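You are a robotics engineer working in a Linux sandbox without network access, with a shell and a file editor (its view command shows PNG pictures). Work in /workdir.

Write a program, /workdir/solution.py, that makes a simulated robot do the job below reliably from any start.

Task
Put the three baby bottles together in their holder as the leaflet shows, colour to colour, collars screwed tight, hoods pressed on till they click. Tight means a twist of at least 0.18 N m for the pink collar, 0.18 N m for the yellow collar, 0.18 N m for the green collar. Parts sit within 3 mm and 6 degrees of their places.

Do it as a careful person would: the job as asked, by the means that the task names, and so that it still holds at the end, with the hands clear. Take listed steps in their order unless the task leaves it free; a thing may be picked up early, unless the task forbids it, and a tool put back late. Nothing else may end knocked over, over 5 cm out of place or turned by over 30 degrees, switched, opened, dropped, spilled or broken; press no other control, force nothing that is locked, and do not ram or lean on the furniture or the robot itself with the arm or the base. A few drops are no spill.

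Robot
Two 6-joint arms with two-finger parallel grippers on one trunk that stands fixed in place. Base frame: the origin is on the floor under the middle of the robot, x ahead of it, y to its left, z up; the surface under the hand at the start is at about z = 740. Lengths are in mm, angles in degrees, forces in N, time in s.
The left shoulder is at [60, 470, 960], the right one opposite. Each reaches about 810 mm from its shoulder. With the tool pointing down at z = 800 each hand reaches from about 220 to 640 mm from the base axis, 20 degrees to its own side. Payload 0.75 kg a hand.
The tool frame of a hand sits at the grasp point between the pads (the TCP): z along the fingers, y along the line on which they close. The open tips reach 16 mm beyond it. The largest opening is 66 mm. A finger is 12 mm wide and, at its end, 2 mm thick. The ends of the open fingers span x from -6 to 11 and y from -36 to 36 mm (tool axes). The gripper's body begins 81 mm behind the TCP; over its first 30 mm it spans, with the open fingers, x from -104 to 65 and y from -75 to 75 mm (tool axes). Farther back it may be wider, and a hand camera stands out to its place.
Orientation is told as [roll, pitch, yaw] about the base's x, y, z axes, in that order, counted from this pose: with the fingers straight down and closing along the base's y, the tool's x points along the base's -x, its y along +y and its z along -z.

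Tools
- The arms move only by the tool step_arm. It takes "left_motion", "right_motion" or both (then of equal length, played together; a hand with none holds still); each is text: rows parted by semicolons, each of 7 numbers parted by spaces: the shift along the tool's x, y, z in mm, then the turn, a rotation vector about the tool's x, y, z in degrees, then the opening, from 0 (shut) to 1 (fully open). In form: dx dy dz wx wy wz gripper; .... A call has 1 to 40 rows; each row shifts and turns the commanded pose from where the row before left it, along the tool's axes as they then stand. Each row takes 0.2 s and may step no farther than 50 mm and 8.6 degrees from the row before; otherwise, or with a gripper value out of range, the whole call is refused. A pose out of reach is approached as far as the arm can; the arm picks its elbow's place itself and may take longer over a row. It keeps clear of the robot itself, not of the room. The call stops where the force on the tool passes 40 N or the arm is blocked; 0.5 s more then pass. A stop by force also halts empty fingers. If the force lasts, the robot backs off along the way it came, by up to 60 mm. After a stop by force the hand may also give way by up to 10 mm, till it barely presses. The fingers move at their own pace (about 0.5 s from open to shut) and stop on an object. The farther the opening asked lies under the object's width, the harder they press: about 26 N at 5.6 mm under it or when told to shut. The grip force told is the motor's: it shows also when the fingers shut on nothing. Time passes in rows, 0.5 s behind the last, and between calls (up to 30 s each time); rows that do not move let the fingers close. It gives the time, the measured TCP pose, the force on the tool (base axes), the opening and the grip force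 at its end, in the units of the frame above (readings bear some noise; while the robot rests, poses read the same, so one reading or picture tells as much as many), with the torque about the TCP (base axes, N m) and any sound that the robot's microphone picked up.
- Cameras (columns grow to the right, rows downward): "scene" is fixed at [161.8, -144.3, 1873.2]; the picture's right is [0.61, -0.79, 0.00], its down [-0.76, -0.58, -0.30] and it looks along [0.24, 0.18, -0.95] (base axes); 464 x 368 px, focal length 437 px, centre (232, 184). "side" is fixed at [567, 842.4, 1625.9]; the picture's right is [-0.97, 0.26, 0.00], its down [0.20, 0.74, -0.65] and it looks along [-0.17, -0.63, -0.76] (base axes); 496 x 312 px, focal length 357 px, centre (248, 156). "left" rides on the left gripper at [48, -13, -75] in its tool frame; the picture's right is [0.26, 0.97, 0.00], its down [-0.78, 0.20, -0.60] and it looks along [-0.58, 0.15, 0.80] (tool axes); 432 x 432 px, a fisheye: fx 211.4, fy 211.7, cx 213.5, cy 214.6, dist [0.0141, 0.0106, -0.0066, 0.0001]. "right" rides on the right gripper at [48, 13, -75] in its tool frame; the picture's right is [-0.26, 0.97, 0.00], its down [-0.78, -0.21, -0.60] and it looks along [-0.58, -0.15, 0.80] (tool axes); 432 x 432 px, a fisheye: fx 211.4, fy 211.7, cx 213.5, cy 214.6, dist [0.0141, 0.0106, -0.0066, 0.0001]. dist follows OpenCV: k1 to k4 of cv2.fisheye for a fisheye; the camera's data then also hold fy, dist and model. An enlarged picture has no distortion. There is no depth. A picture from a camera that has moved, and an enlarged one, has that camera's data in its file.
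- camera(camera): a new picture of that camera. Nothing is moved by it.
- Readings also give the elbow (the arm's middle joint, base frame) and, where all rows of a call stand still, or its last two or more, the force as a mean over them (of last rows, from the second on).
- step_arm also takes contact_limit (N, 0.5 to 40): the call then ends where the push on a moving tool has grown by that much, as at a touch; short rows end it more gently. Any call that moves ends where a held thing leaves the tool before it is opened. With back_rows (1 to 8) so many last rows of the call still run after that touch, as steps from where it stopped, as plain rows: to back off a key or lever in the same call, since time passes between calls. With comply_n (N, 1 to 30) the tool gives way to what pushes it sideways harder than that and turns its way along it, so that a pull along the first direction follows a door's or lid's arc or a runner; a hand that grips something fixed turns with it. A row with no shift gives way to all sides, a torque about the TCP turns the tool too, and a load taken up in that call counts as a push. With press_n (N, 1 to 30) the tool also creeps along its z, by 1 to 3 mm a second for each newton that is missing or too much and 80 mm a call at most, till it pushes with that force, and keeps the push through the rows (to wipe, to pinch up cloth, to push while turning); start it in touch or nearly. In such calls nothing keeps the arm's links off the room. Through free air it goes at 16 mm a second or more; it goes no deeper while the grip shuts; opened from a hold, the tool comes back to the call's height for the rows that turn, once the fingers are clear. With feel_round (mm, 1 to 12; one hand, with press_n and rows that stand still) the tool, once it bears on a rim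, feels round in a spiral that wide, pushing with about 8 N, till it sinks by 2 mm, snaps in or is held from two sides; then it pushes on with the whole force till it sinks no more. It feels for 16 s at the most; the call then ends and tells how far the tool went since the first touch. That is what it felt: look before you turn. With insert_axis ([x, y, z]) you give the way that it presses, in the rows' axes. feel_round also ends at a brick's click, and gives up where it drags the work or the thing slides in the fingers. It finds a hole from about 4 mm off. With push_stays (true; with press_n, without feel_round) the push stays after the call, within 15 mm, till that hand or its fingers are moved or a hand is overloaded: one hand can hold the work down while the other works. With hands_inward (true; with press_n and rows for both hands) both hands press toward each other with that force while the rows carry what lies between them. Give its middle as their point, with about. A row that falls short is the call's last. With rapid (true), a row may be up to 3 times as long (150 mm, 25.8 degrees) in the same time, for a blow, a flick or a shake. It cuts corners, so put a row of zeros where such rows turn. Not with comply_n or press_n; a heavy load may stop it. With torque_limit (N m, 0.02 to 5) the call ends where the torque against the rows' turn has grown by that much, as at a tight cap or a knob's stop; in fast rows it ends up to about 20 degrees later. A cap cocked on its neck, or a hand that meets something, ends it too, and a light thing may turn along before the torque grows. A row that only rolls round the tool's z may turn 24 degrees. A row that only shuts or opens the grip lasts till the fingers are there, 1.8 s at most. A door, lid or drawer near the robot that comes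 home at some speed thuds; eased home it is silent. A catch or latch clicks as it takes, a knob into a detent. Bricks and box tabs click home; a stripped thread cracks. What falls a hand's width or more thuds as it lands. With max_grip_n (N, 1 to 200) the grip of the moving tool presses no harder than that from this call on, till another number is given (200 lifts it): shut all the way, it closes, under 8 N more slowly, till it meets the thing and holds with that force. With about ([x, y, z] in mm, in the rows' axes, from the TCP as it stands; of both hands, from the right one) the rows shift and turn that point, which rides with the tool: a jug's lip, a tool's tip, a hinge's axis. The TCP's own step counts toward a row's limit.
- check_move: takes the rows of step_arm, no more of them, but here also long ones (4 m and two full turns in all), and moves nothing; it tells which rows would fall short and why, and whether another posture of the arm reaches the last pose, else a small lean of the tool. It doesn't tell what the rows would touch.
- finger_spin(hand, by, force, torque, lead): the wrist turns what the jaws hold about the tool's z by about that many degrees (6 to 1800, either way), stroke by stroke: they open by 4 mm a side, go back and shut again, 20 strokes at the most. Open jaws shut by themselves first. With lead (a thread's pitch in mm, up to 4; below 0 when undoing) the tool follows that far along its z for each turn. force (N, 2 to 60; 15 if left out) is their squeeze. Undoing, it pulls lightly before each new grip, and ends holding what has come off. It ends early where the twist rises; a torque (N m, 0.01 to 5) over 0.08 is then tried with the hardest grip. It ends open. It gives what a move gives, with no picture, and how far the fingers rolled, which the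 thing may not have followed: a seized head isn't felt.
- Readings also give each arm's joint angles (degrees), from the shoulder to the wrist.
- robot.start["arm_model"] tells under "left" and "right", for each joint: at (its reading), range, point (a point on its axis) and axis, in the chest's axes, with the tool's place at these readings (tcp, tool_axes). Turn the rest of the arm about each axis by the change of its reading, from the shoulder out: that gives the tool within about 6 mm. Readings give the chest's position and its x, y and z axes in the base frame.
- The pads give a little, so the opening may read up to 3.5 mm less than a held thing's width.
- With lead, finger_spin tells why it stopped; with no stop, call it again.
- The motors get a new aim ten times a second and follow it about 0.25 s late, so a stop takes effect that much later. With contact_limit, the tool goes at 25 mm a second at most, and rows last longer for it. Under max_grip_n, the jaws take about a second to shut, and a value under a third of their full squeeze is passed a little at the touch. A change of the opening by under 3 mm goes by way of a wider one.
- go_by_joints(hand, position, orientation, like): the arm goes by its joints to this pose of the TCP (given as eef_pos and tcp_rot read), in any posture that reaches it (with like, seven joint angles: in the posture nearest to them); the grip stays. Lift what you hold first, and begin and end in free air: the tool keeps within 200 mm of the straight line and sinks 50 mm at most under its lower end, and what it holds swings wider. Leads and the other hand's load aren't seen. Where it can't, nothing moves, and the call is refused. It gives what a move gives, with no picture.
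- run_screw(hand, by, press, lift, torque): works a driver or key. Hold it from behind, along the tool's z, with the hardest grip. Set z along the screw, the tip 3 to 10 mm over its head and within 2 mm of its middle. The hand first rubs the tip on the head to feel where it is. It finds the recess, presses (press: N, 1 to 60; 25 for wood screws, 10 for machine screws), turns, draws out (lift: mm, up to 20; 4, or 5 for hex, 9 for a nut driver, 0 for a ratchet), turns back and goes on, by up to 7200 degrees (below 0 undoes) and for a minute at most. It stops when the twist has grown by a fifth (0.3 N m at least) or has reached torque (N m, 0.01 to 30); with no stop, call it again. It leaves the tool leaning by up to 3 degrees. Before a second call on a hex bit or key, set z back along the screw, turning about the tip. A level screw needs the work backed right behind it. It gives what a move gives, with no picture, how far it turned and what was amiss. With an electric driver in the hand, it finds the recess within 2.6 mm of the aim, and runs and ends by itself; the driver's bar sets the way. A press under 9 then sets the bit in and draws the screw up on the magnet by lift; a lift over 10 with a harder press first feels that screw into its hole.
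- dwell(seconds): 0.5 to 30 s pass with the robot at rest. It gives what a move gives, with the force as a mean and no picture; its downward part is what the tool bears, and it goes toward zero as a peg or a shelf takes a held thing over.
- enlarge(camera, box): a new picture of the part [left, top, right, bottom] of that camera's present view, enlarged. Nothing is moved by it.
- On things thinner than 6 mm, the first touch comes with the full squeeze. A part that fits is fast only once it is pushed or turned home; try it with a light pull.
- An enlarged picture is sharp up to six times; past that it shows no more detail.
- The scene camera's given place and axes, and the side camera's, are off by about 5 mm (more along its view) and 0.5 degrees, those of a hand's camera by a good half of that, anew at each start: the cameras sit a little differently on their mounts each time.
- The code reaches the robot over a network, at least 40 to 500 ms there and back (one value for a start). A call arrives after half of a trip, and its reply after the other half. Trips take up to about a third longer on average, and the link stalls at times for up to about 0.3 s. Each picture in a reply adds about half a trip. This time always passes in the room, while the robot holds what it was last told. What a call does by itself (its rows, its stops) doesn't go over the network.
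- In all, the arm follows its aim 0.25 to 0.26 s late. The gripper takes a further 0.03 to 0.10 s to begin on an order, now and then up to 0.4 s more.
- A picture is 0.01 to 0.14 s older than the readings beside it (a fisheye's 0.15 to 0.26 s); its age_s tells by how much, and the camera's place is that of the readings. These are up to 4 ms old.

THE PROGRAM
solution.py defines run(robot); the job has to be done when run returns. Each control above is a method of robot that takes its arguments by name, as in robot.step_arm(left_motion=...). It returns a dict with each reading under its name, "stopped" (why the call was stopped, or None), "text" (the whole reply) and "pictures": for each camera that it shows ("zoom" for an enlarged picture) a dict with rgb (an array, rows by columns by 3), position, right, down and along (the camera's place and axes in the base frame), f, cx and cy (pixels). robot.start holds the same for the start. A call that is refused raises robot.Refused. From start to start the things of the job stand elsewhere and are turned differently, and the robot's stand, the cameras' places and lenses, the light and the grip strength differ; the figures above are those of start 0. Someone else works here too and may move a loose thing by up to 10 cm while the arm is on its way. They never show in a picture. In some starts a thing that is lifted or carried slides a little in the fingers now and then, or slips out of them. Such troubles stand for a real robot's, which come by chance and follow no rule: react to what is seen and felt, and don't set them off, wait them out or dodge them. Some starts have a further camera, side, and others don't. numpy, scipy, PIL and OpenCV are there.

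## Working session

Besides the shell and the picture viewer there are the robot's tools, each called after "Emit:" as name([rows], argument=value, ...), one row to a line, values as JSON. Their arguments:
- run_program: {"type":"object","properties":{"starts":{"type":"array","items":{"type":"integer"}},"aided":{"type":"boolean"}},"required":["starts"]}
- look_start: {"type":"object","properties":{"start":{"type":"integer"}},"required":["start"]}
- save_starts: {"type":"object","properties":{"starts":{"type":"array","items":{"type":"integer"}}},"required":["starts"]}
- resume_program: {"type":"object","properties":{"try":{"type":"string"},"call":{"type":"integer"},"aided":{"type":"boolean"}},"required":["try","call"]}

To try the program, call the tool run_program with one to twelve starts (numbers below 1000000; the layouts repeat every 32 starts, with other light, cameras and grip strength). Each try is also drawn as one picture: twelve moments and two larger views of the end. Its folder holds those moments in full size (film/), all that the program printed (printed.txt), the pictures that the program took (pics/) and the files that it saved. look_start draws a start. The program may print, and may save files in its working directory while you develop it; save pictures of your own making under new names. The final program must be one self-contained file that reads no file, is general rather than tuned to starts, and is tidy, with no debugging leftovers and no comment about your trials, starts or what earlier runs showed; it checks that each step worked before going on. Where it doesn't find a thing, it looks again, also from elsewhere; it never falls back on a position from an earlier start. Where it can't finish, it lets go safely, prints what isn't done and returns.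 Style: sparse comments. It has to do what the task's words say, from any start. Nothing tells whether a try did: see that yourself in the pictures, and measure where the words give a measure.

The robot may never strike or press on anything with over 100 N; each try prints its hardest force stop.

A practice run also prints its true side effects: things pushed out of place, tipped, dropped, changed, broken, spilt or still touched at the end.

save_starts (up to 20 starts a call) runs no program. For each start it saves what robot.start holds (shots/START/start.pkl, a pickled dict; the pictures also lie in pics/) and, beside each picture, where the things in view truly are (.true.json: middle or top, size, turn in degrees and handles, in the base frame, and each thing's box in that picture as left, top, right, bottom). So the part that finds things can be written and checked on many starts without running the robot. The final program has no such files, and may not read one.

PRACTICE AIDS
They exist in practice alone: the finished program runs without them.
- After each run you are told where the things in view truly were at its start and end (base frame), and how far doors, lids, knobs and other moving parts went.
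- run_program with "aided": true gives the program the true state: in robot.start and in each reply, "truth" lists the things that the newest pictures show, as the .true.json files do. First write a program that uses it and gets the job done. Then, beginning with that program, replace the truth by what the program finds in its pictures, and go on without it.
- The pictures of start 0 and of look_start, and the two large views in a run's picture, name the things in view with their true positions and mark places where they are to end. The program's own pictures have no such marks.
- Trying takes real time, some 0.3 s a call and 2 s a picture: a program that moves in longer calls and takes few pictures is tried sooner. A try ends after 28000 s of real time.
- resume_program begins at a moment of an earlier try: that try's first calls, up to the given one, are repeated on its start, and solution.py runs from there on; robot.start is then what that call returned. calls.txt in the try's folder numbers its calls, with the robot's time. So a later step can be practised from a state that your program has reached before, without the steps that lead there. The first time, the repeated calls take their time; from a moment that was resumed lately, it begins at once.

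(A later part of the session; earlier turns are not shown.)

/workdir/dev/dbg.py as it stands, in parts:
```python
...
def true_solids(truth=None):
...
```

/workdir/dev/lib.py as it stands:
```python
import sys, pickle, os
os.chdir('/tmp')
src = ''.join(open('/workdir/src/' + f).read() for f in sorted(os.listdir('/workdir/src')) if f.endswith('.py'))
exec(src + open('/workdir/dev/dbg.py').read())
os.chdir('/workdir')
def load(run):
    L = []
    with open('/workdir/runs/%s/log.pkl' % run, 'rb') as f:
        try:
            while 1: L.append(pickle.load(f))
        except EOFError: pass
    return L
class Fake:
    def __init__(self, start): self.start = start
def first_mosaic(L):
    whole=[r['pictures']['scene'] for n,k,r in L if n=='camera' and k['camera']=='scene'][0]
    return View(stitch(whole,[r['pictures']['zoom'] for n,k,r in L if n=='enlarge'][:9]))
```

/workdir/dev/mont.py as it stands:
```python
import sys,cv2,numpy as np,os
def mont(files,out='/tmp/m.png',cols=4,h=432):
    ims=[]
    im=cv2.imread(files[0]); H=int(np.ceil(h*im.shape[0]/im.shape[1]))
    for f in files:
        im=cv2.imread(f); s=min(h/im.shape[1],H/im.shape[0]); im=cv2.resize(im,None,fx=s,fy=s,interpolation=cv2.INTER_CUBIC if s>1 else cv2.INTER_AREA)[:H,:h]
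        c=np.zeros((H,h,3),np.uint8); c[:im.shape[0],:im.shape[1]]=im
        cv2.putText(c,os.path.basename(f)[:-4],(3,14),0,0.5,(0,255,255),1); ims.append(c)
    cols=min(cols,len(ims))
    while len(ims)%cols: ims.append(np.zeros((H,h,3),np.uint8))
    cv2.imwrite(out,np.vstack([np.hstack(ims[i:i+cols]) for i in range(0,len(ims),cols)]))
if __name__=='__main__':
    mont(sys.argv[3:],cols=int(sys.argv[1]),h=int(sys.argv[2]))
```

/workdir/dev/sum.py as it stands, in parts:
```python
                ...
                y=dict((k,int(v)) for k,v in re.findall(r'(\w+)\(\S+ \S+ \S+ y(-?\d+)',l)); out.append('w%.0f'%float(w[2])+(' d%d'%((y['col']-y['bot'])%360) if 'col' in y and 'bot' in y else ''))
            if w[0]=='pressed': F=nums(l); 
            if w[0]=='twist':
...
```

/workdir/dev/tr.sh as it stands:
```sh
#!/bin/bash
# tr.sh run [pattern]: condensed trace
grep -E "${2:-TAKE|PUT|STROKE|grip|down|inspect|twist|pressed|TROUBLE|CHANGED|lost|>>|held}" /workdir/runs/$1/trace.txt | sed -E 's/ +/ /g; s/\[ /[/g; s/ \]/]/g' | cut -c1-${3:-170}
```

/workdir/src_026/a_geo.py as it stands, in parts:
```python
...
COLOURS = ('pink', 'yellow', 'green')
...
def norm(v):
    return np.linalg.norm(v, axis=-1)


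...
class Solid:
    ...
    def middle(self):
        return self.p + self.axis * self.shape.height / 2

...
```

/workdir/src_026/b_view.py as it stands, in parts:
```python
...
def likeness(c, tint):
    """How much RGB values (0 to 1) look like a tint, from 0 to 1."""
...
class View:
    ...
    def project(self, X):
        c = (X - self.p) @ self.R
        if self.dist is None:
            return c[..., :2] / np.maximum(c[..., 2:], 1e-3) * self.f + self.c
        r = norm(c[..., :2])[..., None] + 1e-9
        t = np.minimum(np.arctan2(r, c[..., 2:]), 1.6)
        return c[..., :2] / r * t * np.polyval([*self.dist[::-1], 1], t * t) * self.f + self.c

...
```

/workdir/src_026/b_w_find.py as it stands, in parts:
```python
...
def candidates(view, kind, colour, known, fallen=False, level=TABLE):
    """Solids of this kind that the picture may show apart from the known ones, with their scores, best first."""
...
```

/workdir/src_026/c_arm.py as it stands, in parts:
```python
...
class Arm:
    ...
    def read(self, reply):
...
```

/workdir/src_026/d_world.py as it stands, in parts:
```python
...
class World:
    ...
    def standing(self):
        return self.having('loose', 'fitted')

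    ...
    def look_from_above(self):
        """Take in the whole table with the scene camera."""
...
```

View /tmp/m.png

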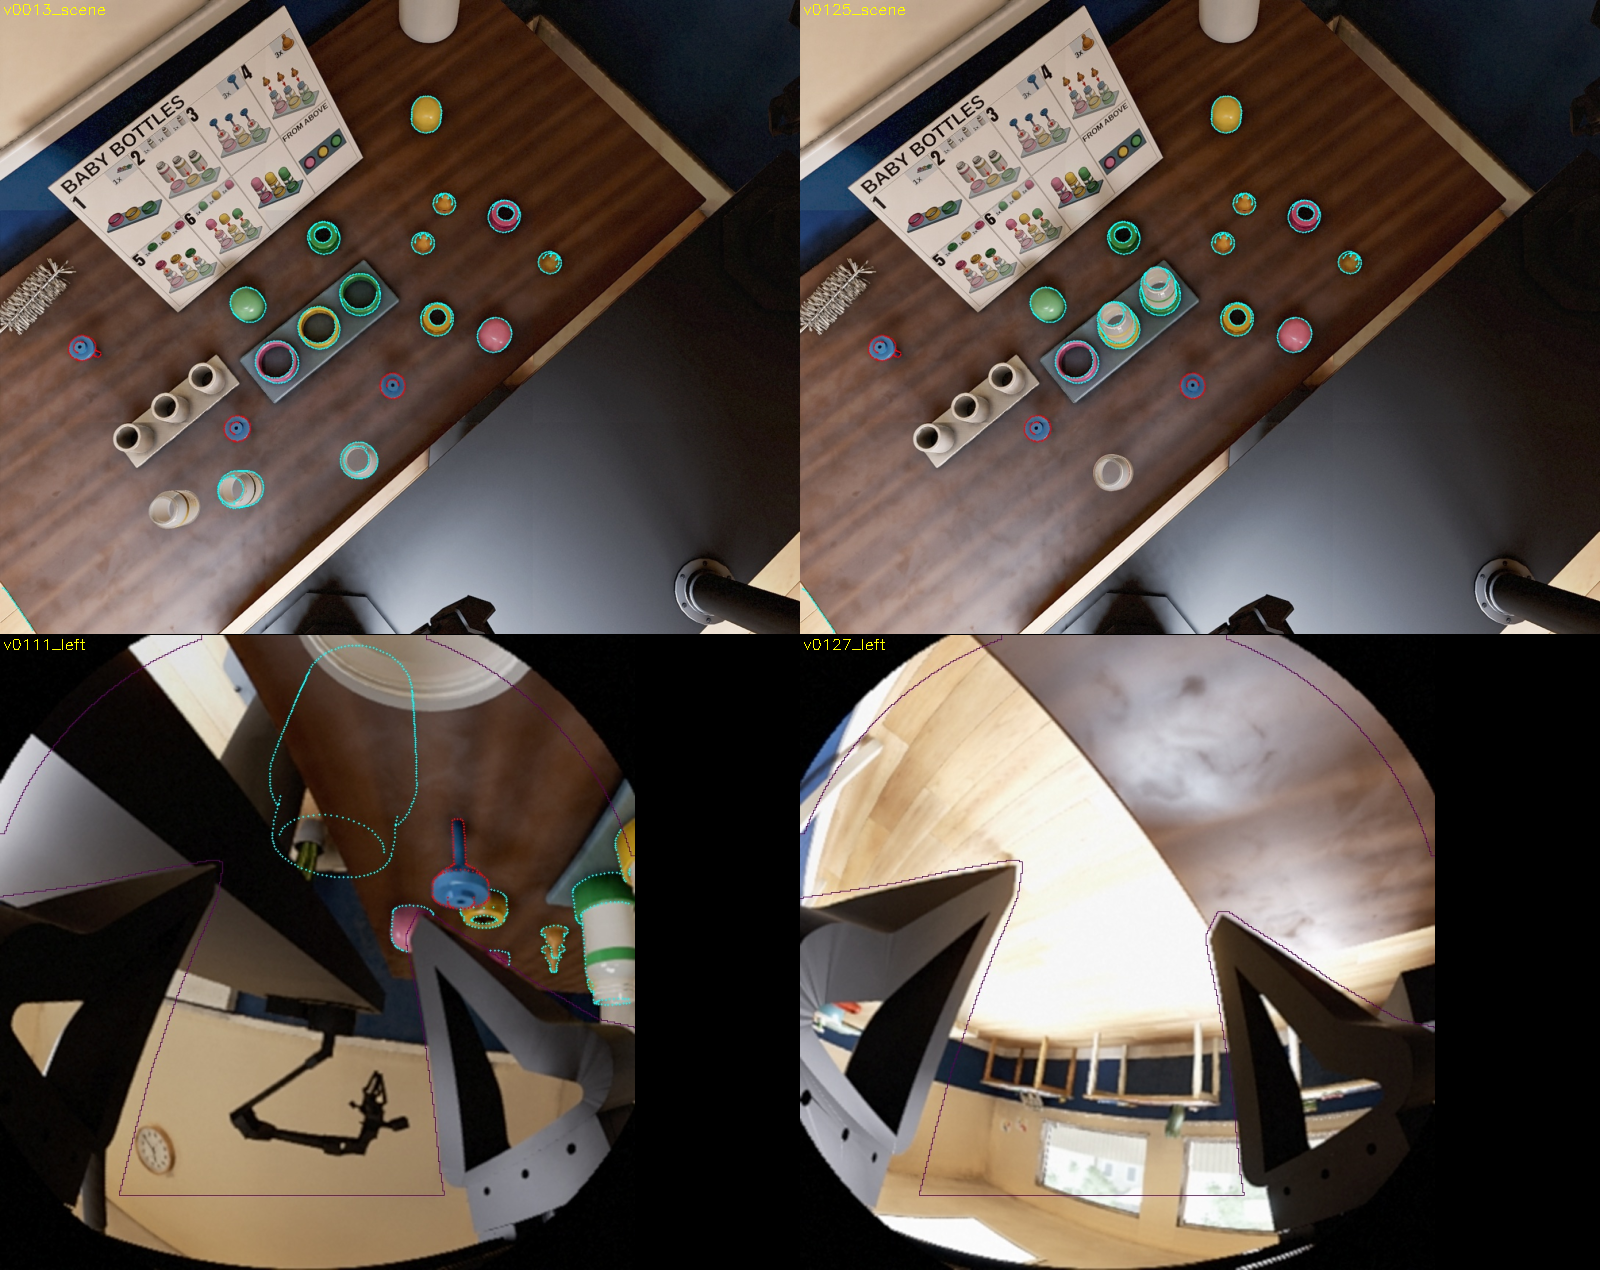

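```bash
cd /workdir; cat dev/surv.py | head -30; dev/tr.sh 026_start43 "TAKE|PUT|grip|down|inspect|TROUBLE|CHANGED|>>|confirm|found|missed" 150 | awk -F'[][]' '$2>=122 && $2<=160' | head -30; echo; dev/tr.sh 026_start45 "TROUBLE|found vent|missed" 150 | head -8;  ls runs/026_start43 | grep -E "v01[2-4]" | tr '\n' ' '; ls runs/026_start45 | grep -E "v01[2-4]" | tr '\n' ' '
```

```text
exec(open('/workdir/dev/lib.py').read())
import time
class Rep:
    def __init__(s,L): s.start=L[0][2]; s.q=[r for n,k,r in L if n in('camera','enlarge')]
    def camera(s,**k): return s.q.pop(0)
    enlarge=camera
sketch=lambda *a:None
ims=[]
for run in sys.argv[1:]:
    note(run)
    L=load(run); w=World(Rep(L)); T=true_solids(L[0][2]['truth']); t0=time.process_time()
    v0=w.look_from_above(); n0=len(w.standing()); t1=time.process_time(); ds=[]
    for n,k,r in L:
        if n=='step_arm':
            for a in w.arms: a.read(r)
        if n=='camera' and k['camera']!='scene':
            a=w.arms[k['camera']=='right']; v=w.look(a); ds.append('%.2f%s'%(a.doubt(),'' if v.placed else '!'))
    w.observe(v0,w.scene); w.clutter.add(v0,w.standing(),w.plate())
    err=[min(norm((p.middle-t.middle)[:2]) for t in T if t.kind==p.kind) for p in w.standing()]
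    vs=[(min((t for t in T if t.kind=='bottle'),key=lambda t:norm(t.p-p.p)).colour[0],p.votes) for p in w.parts if p.kind=='bottle']
    print(run,n0,len(w.standing()),'err %.1f %.1f'%(np.mean(err),max(err)),*ds,' '.join('%s%s'%x for x in vs),'%.1fs %.1fs'%(t1-t0,time.process_time()-t1))
    g=w.ground(); ims.append(np.dstack([g.clutter-740,(g.clutter-740)*3,(g.tight-740)*3]).clip(0,255)[::-1,::-1].astype(np.uint8))
while len(ims)%3: ims.append(ims[0]*0)
cv2.imwrite('/tmp/m.png',np.vstack([np.hstack(ims[i:i+3]) for i in range(0,len(ims),3)]))
[123] found vent [425.9 384.7 744.9] 75
[125] found vent [384.5 389.9 807.4] 161
[125] TAKE vent [590.7 594.8 739.7] 0 left tilt 6 way 12 cost 0.1
[127] confirm 0.79 0.59 [0.4 0.2 -0.8] 0
[130] confirm 0.77 0.56 [0.5 0.2 -0.8] 0
[131] grip 37.2 [-1.1 -0.9 -1.7] tub(594 591 740 y43 t1)
[132] PUT vent [434.9 131.5 800.] tilt 6 way 312 cost 0.1
[139] down [1.4 0.1 0.4] [2. -2.9 10.] 
[143] inspect vent 0.79 [-0.3 1.2 0.1] 1.2 0.80 hol(442 126 740 y85 t0) tub(442 127 800 y-16 t0) bot(441 127 752 y-9 t0)
[143] TROUBLE no hand can bring the vent to its place
[147] found vent [385.5 389.7 807.3] 161
[147] TROUBLE no hand can bring the vent to its place
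[151] found vent [384. 389.3 807.2] 161
[151] TROUBLE no hand can bring the vent to its place
[155] found vent [383.9 389.7 807.3] 161
[155] TROUBLE no hand can bring the vent to its place
[159] found vent [384.8 389.4 807.4] 161
[159] TROUBLE no hand can bring the vent to its place

[13] found vent [336. 468.3 740.] 0
[13] found vent [458.9 386.7 740.] 0
[13] found vent [578.2 461.1 744.2] 74
[84] found vent [570. 459. 744.9] 75
[120] TROUBLE no hand can bring the vent to its place
[124] found vent [569.8 459.7 745.] 75
[124] TROUBLE no hand can bring the vent to its place
[128] found vent [570.4 459.2 744.6] 75
v0123_scene.jpg v0125_left.jpg v0127_left.jpg v0130_left.jpg v0134_left.jpg v0136_left.jpg v0143_left.jpg v0147_left.jpg v0120_left.jpg v0124_left.jpg v0128_left.jpg v0132_left.jpg v0136_left.jpg v0140_left.jpg v0144_left.jpg v0148_left.jpg 
```

```bash
cd /workdir; dev/tr.sh 026_start43 "TAKE|PUT|grip|down|inspect|TROUBLE|CHANGED|>>|confirm|found|missed" 150 | awk -F'[][]' '$2>=100 && $2<=123'; python3 - <<'E'
exec(open('/workdir/dev/lib.py').read())
L=load('026_start43')
last=None
for n in range(100,150):
    T=L[n][2].get('truth') or []
    s=[(t['centre'],t['tilt'],t['yaw'],t['foot_top_z'],t['size']) for t in T if 'tube' in t['name'] and t['centre'][1]>300 and t['centre'][0]<500]
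    if s and s!=last: print(n,s); last=s
E
ls runs/026_start43 | grep -E "v01[01]" | tr '\n' ' '; python3 dev/mont.py 3 530 runs/026_start43/v011[0-3]*.jpg runs/026_start43/v0123_scene.jpg runs/026_start43/v0125_left.jpg runs/026_start45/v0013_scene.jpg runs/026_start45/v0084_left.jpg runs/026_start45/v0124_left.jpg
```

```text
[104] down [0.3 -0.7 -0.2] [3.8 -2.6 12.8] 
[108] inspect vent 0.72 [1. -0.6 0.1] 2.2 0.79 tub(449 213 800 y87 t0) bot(449 213 752 y95 t0)
[108] TAKE vent [286.8 452.4 740.7] 0 left tilt 0 way 348 cost 0.0
[110] confirm 0.00 0.00 [0. 0. 0.] 0
[110] TROUBLE the vent isn't where it was
[123] found vent [425.9 384.7 744.9] 75
100 [([292.0, 446.0, 774.0], 0, -18.0, [740.0, 808.0], [39.0, 39.0, 68.0])]
109 [([402.0, 392.0, 753.0], 75, 6.0, [723.0, 784.0], [39.0, 39.0, 68.0])]
v0101_left.jpg v0108_left.jpg v0110_left.jpg 
```

View /tmp/m.png

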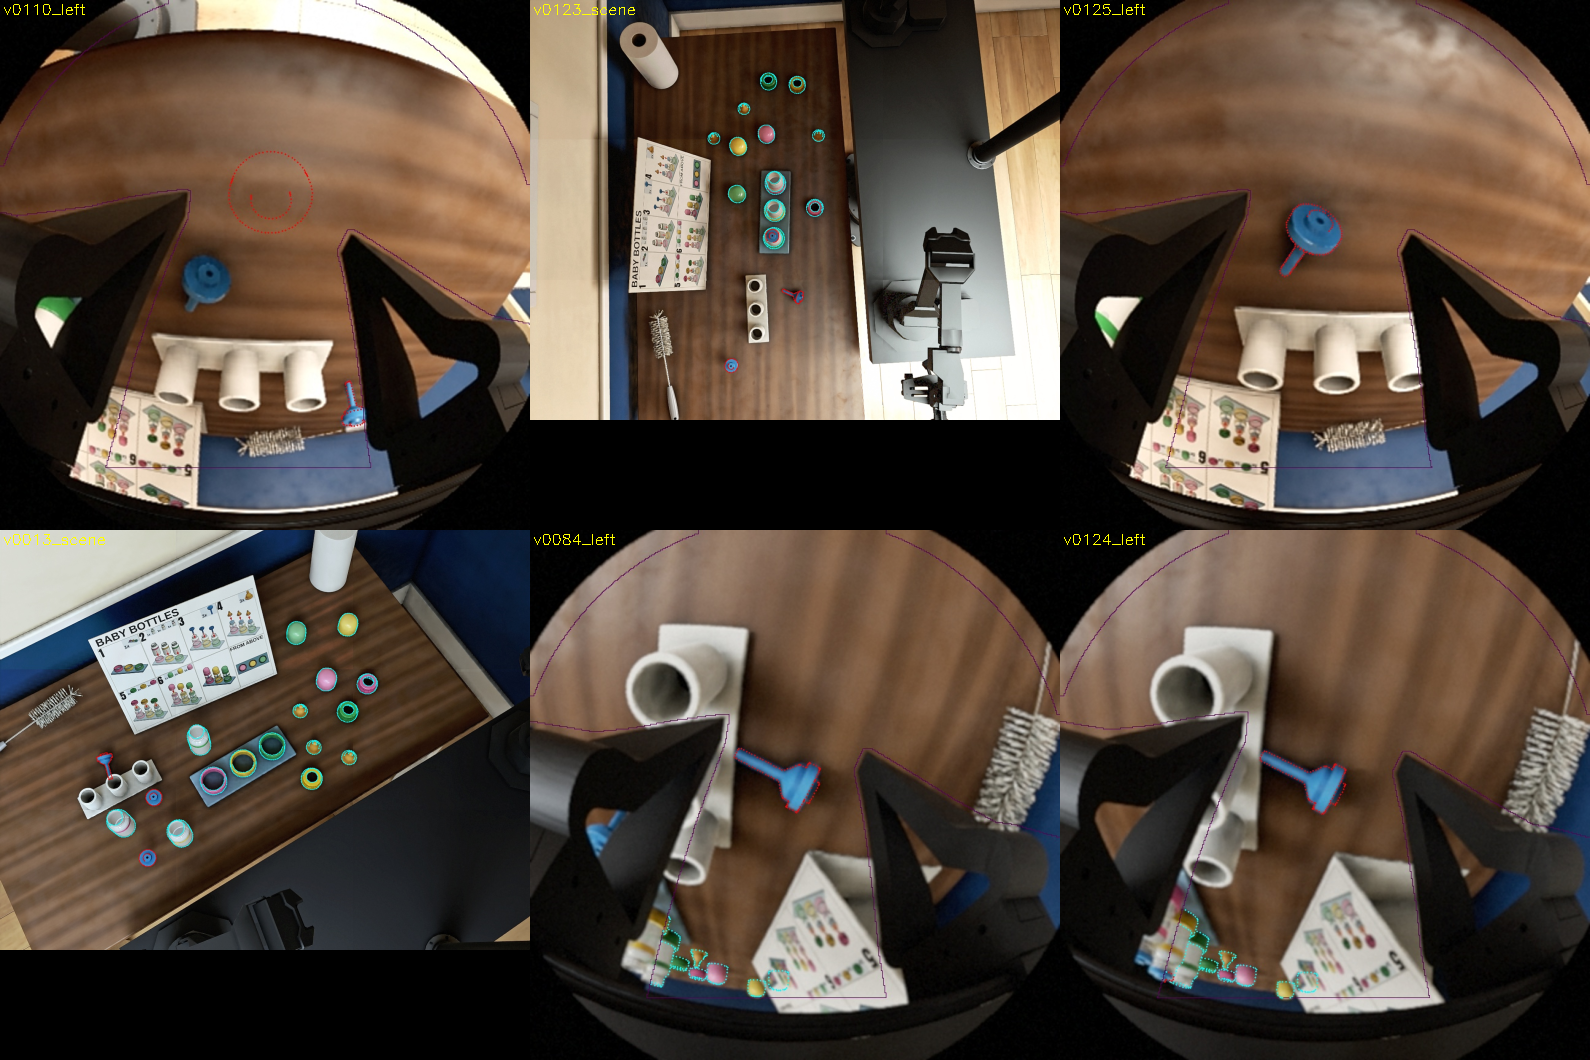

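```bash
cd /workdir; export OMP_NUM_THREADS=1; cat > dev/mosaics.py <<'E'
# store the first scene mosaic of each run with its truth
exec(open('/workdir/dev/lib.py').read())
os.makedirs('/tmp/mos',exist_ok=True)
for run in sys.argv[1:]:
    L=[]
    with open('/workdir/runs/%s/log.pkl'%run,'rb') as f:
        for i in range(30):
            try: L.append(pickle.load(f))
            except EOFError: break
    pickle.dump(L,open('/tmp/mos/%s.pkl'%run,'wb'))
E
python3 dev/mosaics.py $(ls runs | grep -E "^02[0456]_"); cat > dev/scores.py <<'E'
exec(open('/workdir/dev/lib.py').read())
import glob
class Rep:
    def __init__(s,L): s.start=L[0][2]; s.q=[r for n,k,r in L if n in('camera','enlarge')]
    def camera(s,**k): return s.q.pop(0)
    enlarge=camera
sketch=lambda *a:None
kinds=sys.argv[2:]
for f in sorted(glob.glob('/tmp/mos/*.pkl'))[int(sys.argv[1])::2]:
    L=pickle.load(open(f,'rb')); w=World(Rep(L)); T=true_solids(L[0][2]['truth'])+true_solids([r for n,k,r in L if n=='camera'][0]['truth'])
    w.search=lambda *a,**k:None; v=w.look_from_above(); out=[]
    for kind in kinds:
        good,bad={},[0,0]
        for col in (COLOURS if kind in('collar','hood') else [None]):
            for lying in (False,True):
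                for sc,s in candidates(v,kind,col,w.standing(),lying):
                    t=[t for t in T if t.kind==kind and (col is None or t.colour==col) and norm((t.middle-s.middle)[:2])<25]
                    if t and lying==(t[0].tilt>30): k=tuple(np.round(t[0].middle[:2]/20)); good[k]=max(good.get(k,0),sc)
                    elif not t: bad[lying]=max(bad[lying],sc)
        out.append('%s %s / %.2f %.2f'%(kind[0],' '.join('%.2f'%x for x in sorted(good.values())),*bad))
    print(f[9:-4],' | '.join(out),flush=True)
E
python3 dev/scores.py 0 bottle vent teat > /tmp/a.txt & python3 dev/scores.py 1 bottle vent teat > /tmp/b.txt; wait; sort /tmp/a.txt /tmp/b.txt
```

```text
020_start0 b 0.66 0.68 0.71 / 0.26 0.46 | v 0.53 0.56 0.63 / 0.00 0.00 | t 0.46 0.49 0.52 / 0.18 0.17
020_start1 b 0.55 0.65 0.66 / 0.16 0.23 | v 0.57 0.61 0.62 / 0.06 0.29 | t 0.42 0.48 0.49 / 0.17 0.18
020_start10 b 0.68 0.70 0.76 / 0.21 0.19 | v 0.50 0.53 0.58 / 0.10 0.33 | t 0.43 0.49 0.50 / 0.16 0.20
020_start11 b 0.65 0.68 0.74 / 0.25 0.22 | v 0.56 0.61 0.61 / 0.08 0.35 | t 0.50 0.55 0.59 / 0.13 0.19
020_start2 b 0.40 0.46 0.70 / 0.27 0.28 | v 0.54 0.58 0.58 / 0.00 0.31 | t 0.19 0.26 0.39 / 0.16 0.28
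020_start3 b 0.69 0.70 0.71 / 0.17 0.24 | v 0.57 0.61 0.63 / 0.03 0.31 | t 0.46 0.52 0.58 / 0.13 0.17
020_start4 b 0.67 0.68 0.69 / 0.20 0.20 | v 0.59 0.67 0.68 / 0.07 0.09 | t 0.48 0.50 0.52 / 0.10 0.14
020_start5 b 0.68 0.70 0.70 / 0.18 0.17 | v 0.55 0.61 0.69 / 0.11 0.17 | t 0.50 0.54 0.60 / 0.09 0.15
020_start6 b 0.56 0.59 0.67 / 0.37 0.17 | v 0.66 0.66 0.71 / 0.00 0.00 | t 0.47 0.47 0.48 / 0.22 0.26
020_start7 b 0.66 0.70 0.70 / 0.26 0.36 | v 0.59 0.62 0.63 / 0.07 0.10 | t 0.43 0.46 0.60 / 0.20 0.21
020_start8 b 0.58 0.66 0.71 / 0.18 0.24 | v 0.64 0.65 0.67 / 0.00 0.00 | t 0.44 0.46 0.55 / 0.17 0.21
020_start9 b 0.70 0.71 0.72 / 0.22 0.23 | v 0.59 0.60 0.60 / 0.00 0.33 | t 0.49 0.52 0.52 / 0.17 0.16
024_start0 b 0.67 0.69 0.71 / 0.26 0.45 | v 0.53 0.55 0.62 / 0.00 0.00 | t 0.46 0.49 0.51 / 0.16 0.16
024_start3 b 0.69 0.70 0.71 / 0.17 0.24 | v 0.57 0.61 0.63 / 0.03 0.30 | t 0.46 0.52 0.58 / 0.13 0.18
024_start5 b 0.67 0.70 0.71 / 0.17 0.15 | v 0.53 0.59 0.69 / 0.12 0.17 | t 0.50 0.53 0.60 / 0.08 0.16
024_start8 b 0.58 0.67 0.71 / 0.16 0.25 | v 0.64 0.65 0.65 / 0.00 0.00 | t 0.44 0.45 0.57 / 0.18 0.20
025_start33 b 0.73 0.73 0.74 / 0.31 0.29 | v 0.61 0.65 0.66 / 0.00 0.35 | t 0.36 0.38 0.44 / 0.23 0.26
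025_start34 b 0.56 0.63 0.68 / 0.26 0.25 | v 0.60 0.61 0.64 / 0.00 0.33 | t 0.58 0.61 0.61 / 0.18 0.23
025_start37 b 0.65 0.72 0.73 / 0.19 0.27 | v 0.61 0.65 0.72 / 0.00 0.08 | t 0.57 0.61 0.64 / 0.23 0.37
025_start39 b 0.61 0.69 0.74 / 0.20 0.19 | v 0.60 0.71 0.71 / 0.10 0.18 | t 0.56 0.60 0.61 / 0.12 0.19
025_start41 b 0.73 0.73 0.73 / 0.19 0.35 | v 0.59 0.63 0.64 / 0.10 0.13 | t 0.51 0.52 0.55 / 0.17 0.16
025_start42 b 0.57 / 0.12 0.19 | v 0.10 0.56 0.62 / 0.00 0.00 | t 0.32 0.39 0.41 / 0.18 0.15
026_start32 b 0.63 0.66 0.67 / 0.26 0.42 | v 0.59 0.62 0.62 / 0.10 0.32 | t 0.52 0.55 0.62 / 0.20 0.26
026_start35 b 0.68 0.70 0.73 / 0.24 0.25 | v 0.56 0.60 0.62 / 0.00 0.29 | t 0.49 0.60 0.61 / 0.14 0.22
026_start36 b 0.68 0.70 0.72 / 0.28 0.25 | v 0.67 0.69 0.72 / 0.00 0.07 | t 0.46 0.50 0.51 / 0.19 0.17
026_start38 b 0.59 0.65 / 0.25 0.22 | v 0.60 0.63 0.69 / 0.00 0.00 | t 0.47 0.49 0.50 / 0.16 0.19
026_start40 b  / 0.15 0.15 | v 0.25 0.44 0.62 / 0.00 0.32 | t 0.35 0.39 0.43 / 0.09 0.17
026_start43 b 0.53 0.56 0.66 / 0.21 0.21 | v 0.60 0.65 0.68 / 0.00 0.33 | t 0.43 0.54 0.56 / 0.19 0.27
026_start44 b 0.51 0.58 0.59 / 0.21 0.20 | v 0.66 0.68 0.68 / 0.11 0.37 | t 0.39 0.46 0.53 / 0.14 0.40
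026_start45 b 0.66 0.67 0.72 / 0.20 0.28 | v 0.60 0.62 0.67 / 0.16 0.32 | t 0.54 0.55 0.56 / 0.14 0.17
026_start46 b 0.42 0.43 0.57 / 0.22 0.74 | v 0.61 0.69 0.69 / 0.00 0.00 | t 0.59 0.61 0.66 / 0.19 0.18
026_start47 b 0.67 0.70 0.71 / 0.28 0.25 | v 0.54 0.61 0.62 / 0.07 0.33 | t 0.39 0.50 0.61 / 0.19 0.22
```

```bash
cd /workdir; export OMP_NUM_THREADS=1; cat > /tmp/t.py <<'E'
exec(open('/workdir/dev/lib.py').read())
ims=[]
for run in ('026_start40','025_start42','026_start38','026_start46'):
    L=pickle.load(open('/tmp/mos/%s.pkl'%run,'rb')); v=first_mosaic(L); T=true_solids(L[0][2]['truth'])
    c=v.project(np.mean([t.middle for t in T if t.kind=='bottle'],0)).astype(int); c=np.clip(c,[260,200],[1392-260,1104-200])
    sl=np.s_[c[1]-200:c[1]+200,c[0]-260:c[0]+260]
    t=likeness(v.rgb,'white')*v.rgb.max(2)**2
    ims.append(np.vstack([(v.rgb[sl][...,::-1]*255).astype(np.uint8),np.dstack([t[sl]*255]*3).astype(np.uint8)]))
m=np.hstack(ims); cv2.imwrite('/tmp/m.png',cv2.resize(m,None,fx=.85,fy=.85,interpolation=cv2.INTER_AREA))
E
python3 /tmp/t.py
```

```text
(no output)
```

View /tmp/m.png

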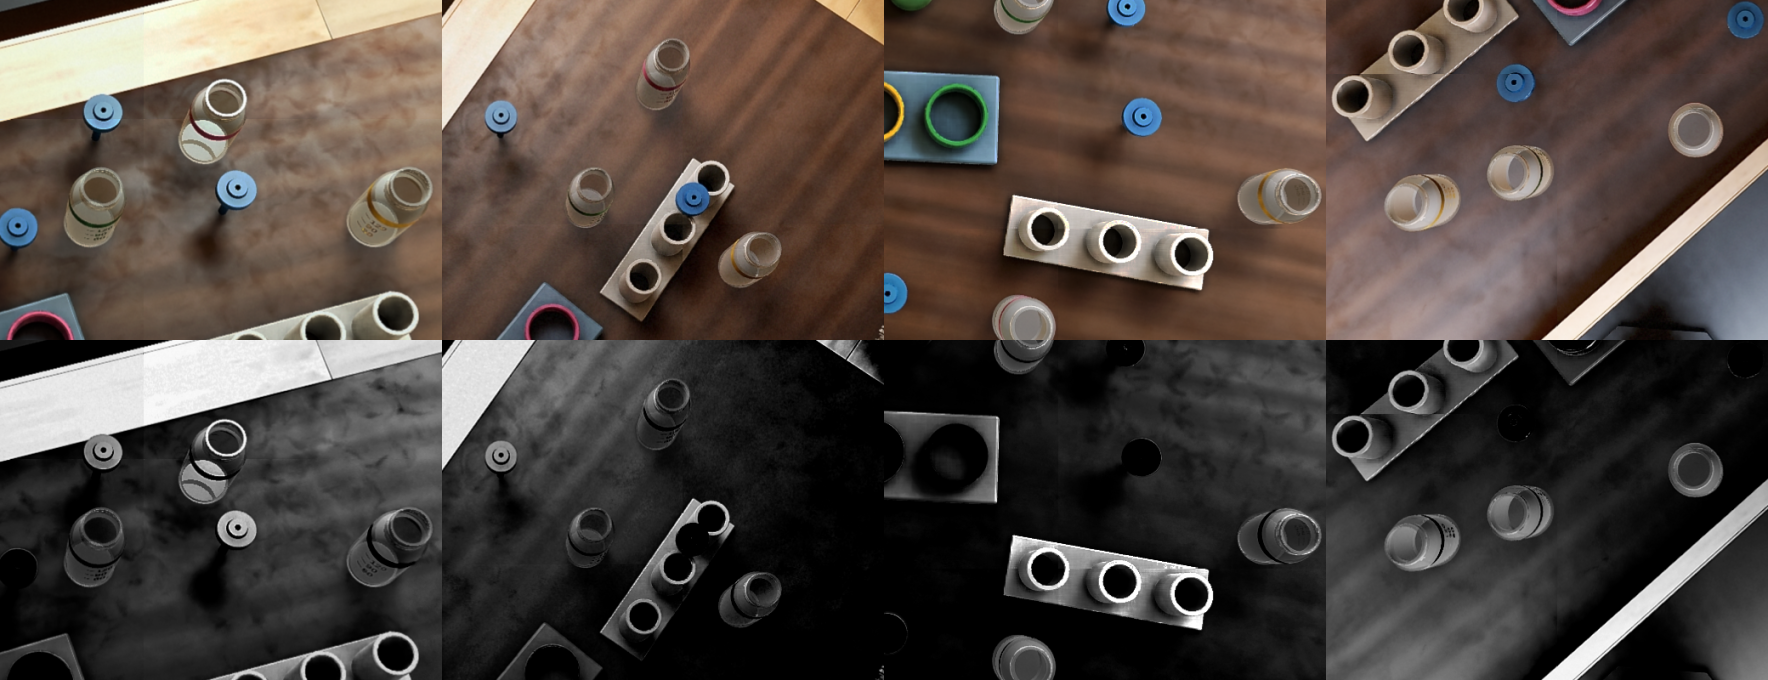

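```bash
cd /workdir; P="TAKE|PUT|STROKE|grip|down|inspect|TROUBLE|CHANGED|>>|confirm|settled|held"; dev/tr.sh 026_start40 "$P" 170 | awk -F'[][]' '$2>=244 && $2<=282'; echo; dev/tr.sh 026_start47 "$P" 170 | awk -F'[][]' '$2>=362 && $2<=378'; sed -i "s/if w\[0\]=='pressed': F=nums(l); /if w[0]=='pressed': F=nums(l)/" dev/sum.py; python3 dev/sum.py s 026_start{32,35,38,40,47} | grep -v '!' | sed -E 's/\|t[0-9]+ w5[0-9] (d[0-9]+) [0-9]+°F[0-9]+T-?[0-9]+ /\1 /g' | cut -c1-260 | grep -v '^ *$'
```

```text
[244] confirm 0.65 0.61 [0.1 0.2 0.1] 0
[244] settled 0 [-0.3 0.5 -1.1] 0.1
[245] grip 52.6 [2.3 0.7 0.5] col(377 101 740 y77 t0)
[246] PUT green collar [511. 7.2 851.] tilt 24 way 312 cost 2.2
[248] held 0.69 0.69 [0.7 -0.8 -0.1] [-0.1 0.2 0.] [0. 0. 0.] [-0. 0. 0.]
[250] held 0.77 0.77 [-0.1 0.1 0.2] [-0.1 -0.1 0.] [0. 0. 0.] [-0. 0. -0.]
[250] settled 0 [0.2 0.7 -0.1] 0.3
[253] down [0.4 1.1 -0.9] [7.3 -7.2 13.4] 
[257] inspect green collar 0.88 [-0.2 -0.3 -0.5] 0.5 0.87 tea(507 1 864 y-94 t0) bot(507 1 752 y58 t0) tub(507 1 800 y-141 t0) col(507 1 851 y65 t0)
[257] STROKE green collar [511.3 7.7 850.8] right tilt 36 way -264 span 102
[261] confirm 0.88 0.90 [0.1 -0.6 0.7] 0
[262] TROUBLE the right hand is blocked
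[264] STROKE green collar [511.4 7.7 850.6] right tilt 36 way -264 span 102
[266] confirm 0.89 0.91 [0.2 -0.7 0.8] 0
[270] confirm 0.90 0.87 [0.1 -0.1 -0.] 0
[274] settled 4 [0.5 -0.3 -0.5] 0.5
[275] collar grip 52.9 [-0.7 0.6 -1.1] tea(505 1 864 y-93 t0) bot(506 1 752 y57 t0) tub(506 1 800 y-141 t0) col(506 1 851 y64 t0)
[279] STROKE green collar [511.4 7.7 849.4] right tilt 36 way -264 span 102
[281] confirm 0.89 0.88 [0. -0.2 0.1] 0

[363] down [0.3 -0.5 -1.1] [6.8 -6.7 12.2] 
[367] inspect pink collar 0.90 [-0.8 0.7 0.4] 0.7 0.91 bot(494 30 752 y-127 t0) tub(494 30 800 y-95 t0) tea(495 30 864 y96 t0) col(494 30 851 y41 t0)
[367] STROKE pink collar [493.7 34.2 851.6] left tilt 24 way -342 span 126
[369] confirm 0.92 0.91 [-0.4 -0.3 0.8] 0
[370] TROUBLE the left hand is blocked
[372] STROKE pink collar [493.8 33.8 850.6] left tilt 24 way -342 span 126
[374] confirm 0.89 0.88 [-0.6 -0.4 1.2] 0
[378] confirm 0.89 0.88 [0.1 -0. -0.] 0
[378] settled 0 [-0.2 0.6 -0.6] 0.3
026_start32 
  308 green:d23 d95 |t0 w44 d210 P18/26 15°F-1T-1 TQ P25/27 2°F-1T2 TQ =d196 
  371 yellow:d318 d38 |t0 w44 d146 P19/26 14°F3T-6 TQ P26/27 3°F3T-3 TQ =d132 
  426 pink:d331 d94 d217 |t0 w44 d161 P20/28 54°F3T-6 TQ P24/27 23°F25T17 |t0 w46 d142 P24/28 4°F3T-7 TQ P29/30 4°F4T-7 TQ =d142 
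026_start35 
  272 green:d174 d248 |t0 w45 d3 P22/27 16°F4T-3 TQ P25/26 1°F4T-1 TQ =d347 
  328 yellow:d125 d196 |t0 w44 d312 P22/30 14°F4T-3 TQ P23/27 1°F3T0 TQ =d298 
  405 pink:d144 d215 |t0 w44 d331 P23/28 15°F1T-3 TQ P25/28 1°F0T-1 TQ =d319
026_start38 
  287 yellow:d221 d294 |t0 w44 d49 P18/28 24°F2T-2 TQ P26/27 7°F3T-4 TQ =d34 
  367 pink:d122 d195 |t12 w45 d312 P21/26 18°F0T-3 TQ P28/30 1°F0T-2 TQ =d295 
  435 green:|t0 
   d185 d258 TQ |t0 w45 d24 P22/27 12°F4T-1 TQ P27/29 1°F3T-5 TQ =d23
026_start40 
  257 green:|t36 
   d7 d267 d165 d65 d323 |t24 w43 d224 |t24 w44 d224 P22/26 46°F3T-6 TQ P24/25 10°F5T-1 TQ =d180 
  383 yellow:d83 d272 d104 d301 |t18 w44 d269 P23/26 20°F0T-1 TQ P25/28 2°F0T-2 TQ =d253 
  475 pink:d210 d284 |t6 w45 d40 P24/32 18°F3T-3 TQ P29/29 4°F3T-1 TQ =d22
026_start47 
  225 yellow:d36 d114 |t6 w45 d230 P23/28 26°F3T1 TQ P26/27 2°F3T-2 TQ =d209 
  285 green:d97 d169 |t0 w44 d284 P16/26 36°F0T-3 TQ P27/27 2°F0T4 TQ =d269 
  367 pink:|t24 
   d167 d41 d275 d145 d25 |t18 w44 d354 P23/26 17°F1T4 TQ P25/27 6°F0T-13 TQ =d339
```

```bash
cd /workdir && ls && wc -l src/*.py && cat dev/build.sh && cat dev/sub.py
```

```text
__pycache__
dev
pics
runs
shots
solution.py
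src
src_025
src_026
start0
  182 src/a_geo.py
  172 src/b_view.py
  149 src/b_w_find.py
  282 src/c_arm.py
  335 src/d_world.py
  180 src/e_plan.py
  547 src/f_job.py
 1847 total
#!/bin/bash
# build.sh [experiment file]
cd /workdir
cat src/*.py dev/dbg.py ${1:-dev/main_dbg.py} > solution.py; python3 -m py_compile solution.py
def sub(f,a,b):
    f='/workdir/src/'+{'G':'a_geo.py','V':'b_view.py','F':'b_w_find.py','A':'c_arm.py','W':'d_world.py','P':'e_plan.py','J':'f_job.py'}[f]
    s=open(f).read(); assert s.count(a)==1,(f,s.count(a),a); open(f,'w').write(s.replace(a,b))
def between(f,a,z,b):
    f='/workdir/src/'+{'G':'a_geo.py','V':'b_view.py','F':'b_w_find.py','A':'c_arm.py','W':'d_world.py','P':'e_plan.py','J':'f_job.py'}[f]
    s=open(f).read(); assert s.count(a)==1,(f,s.count(a),a); i=s.index(a); j=s.index(z,i+1) if z else len(s); open(f,'w').write(s[:i]+b+s[j:])
```

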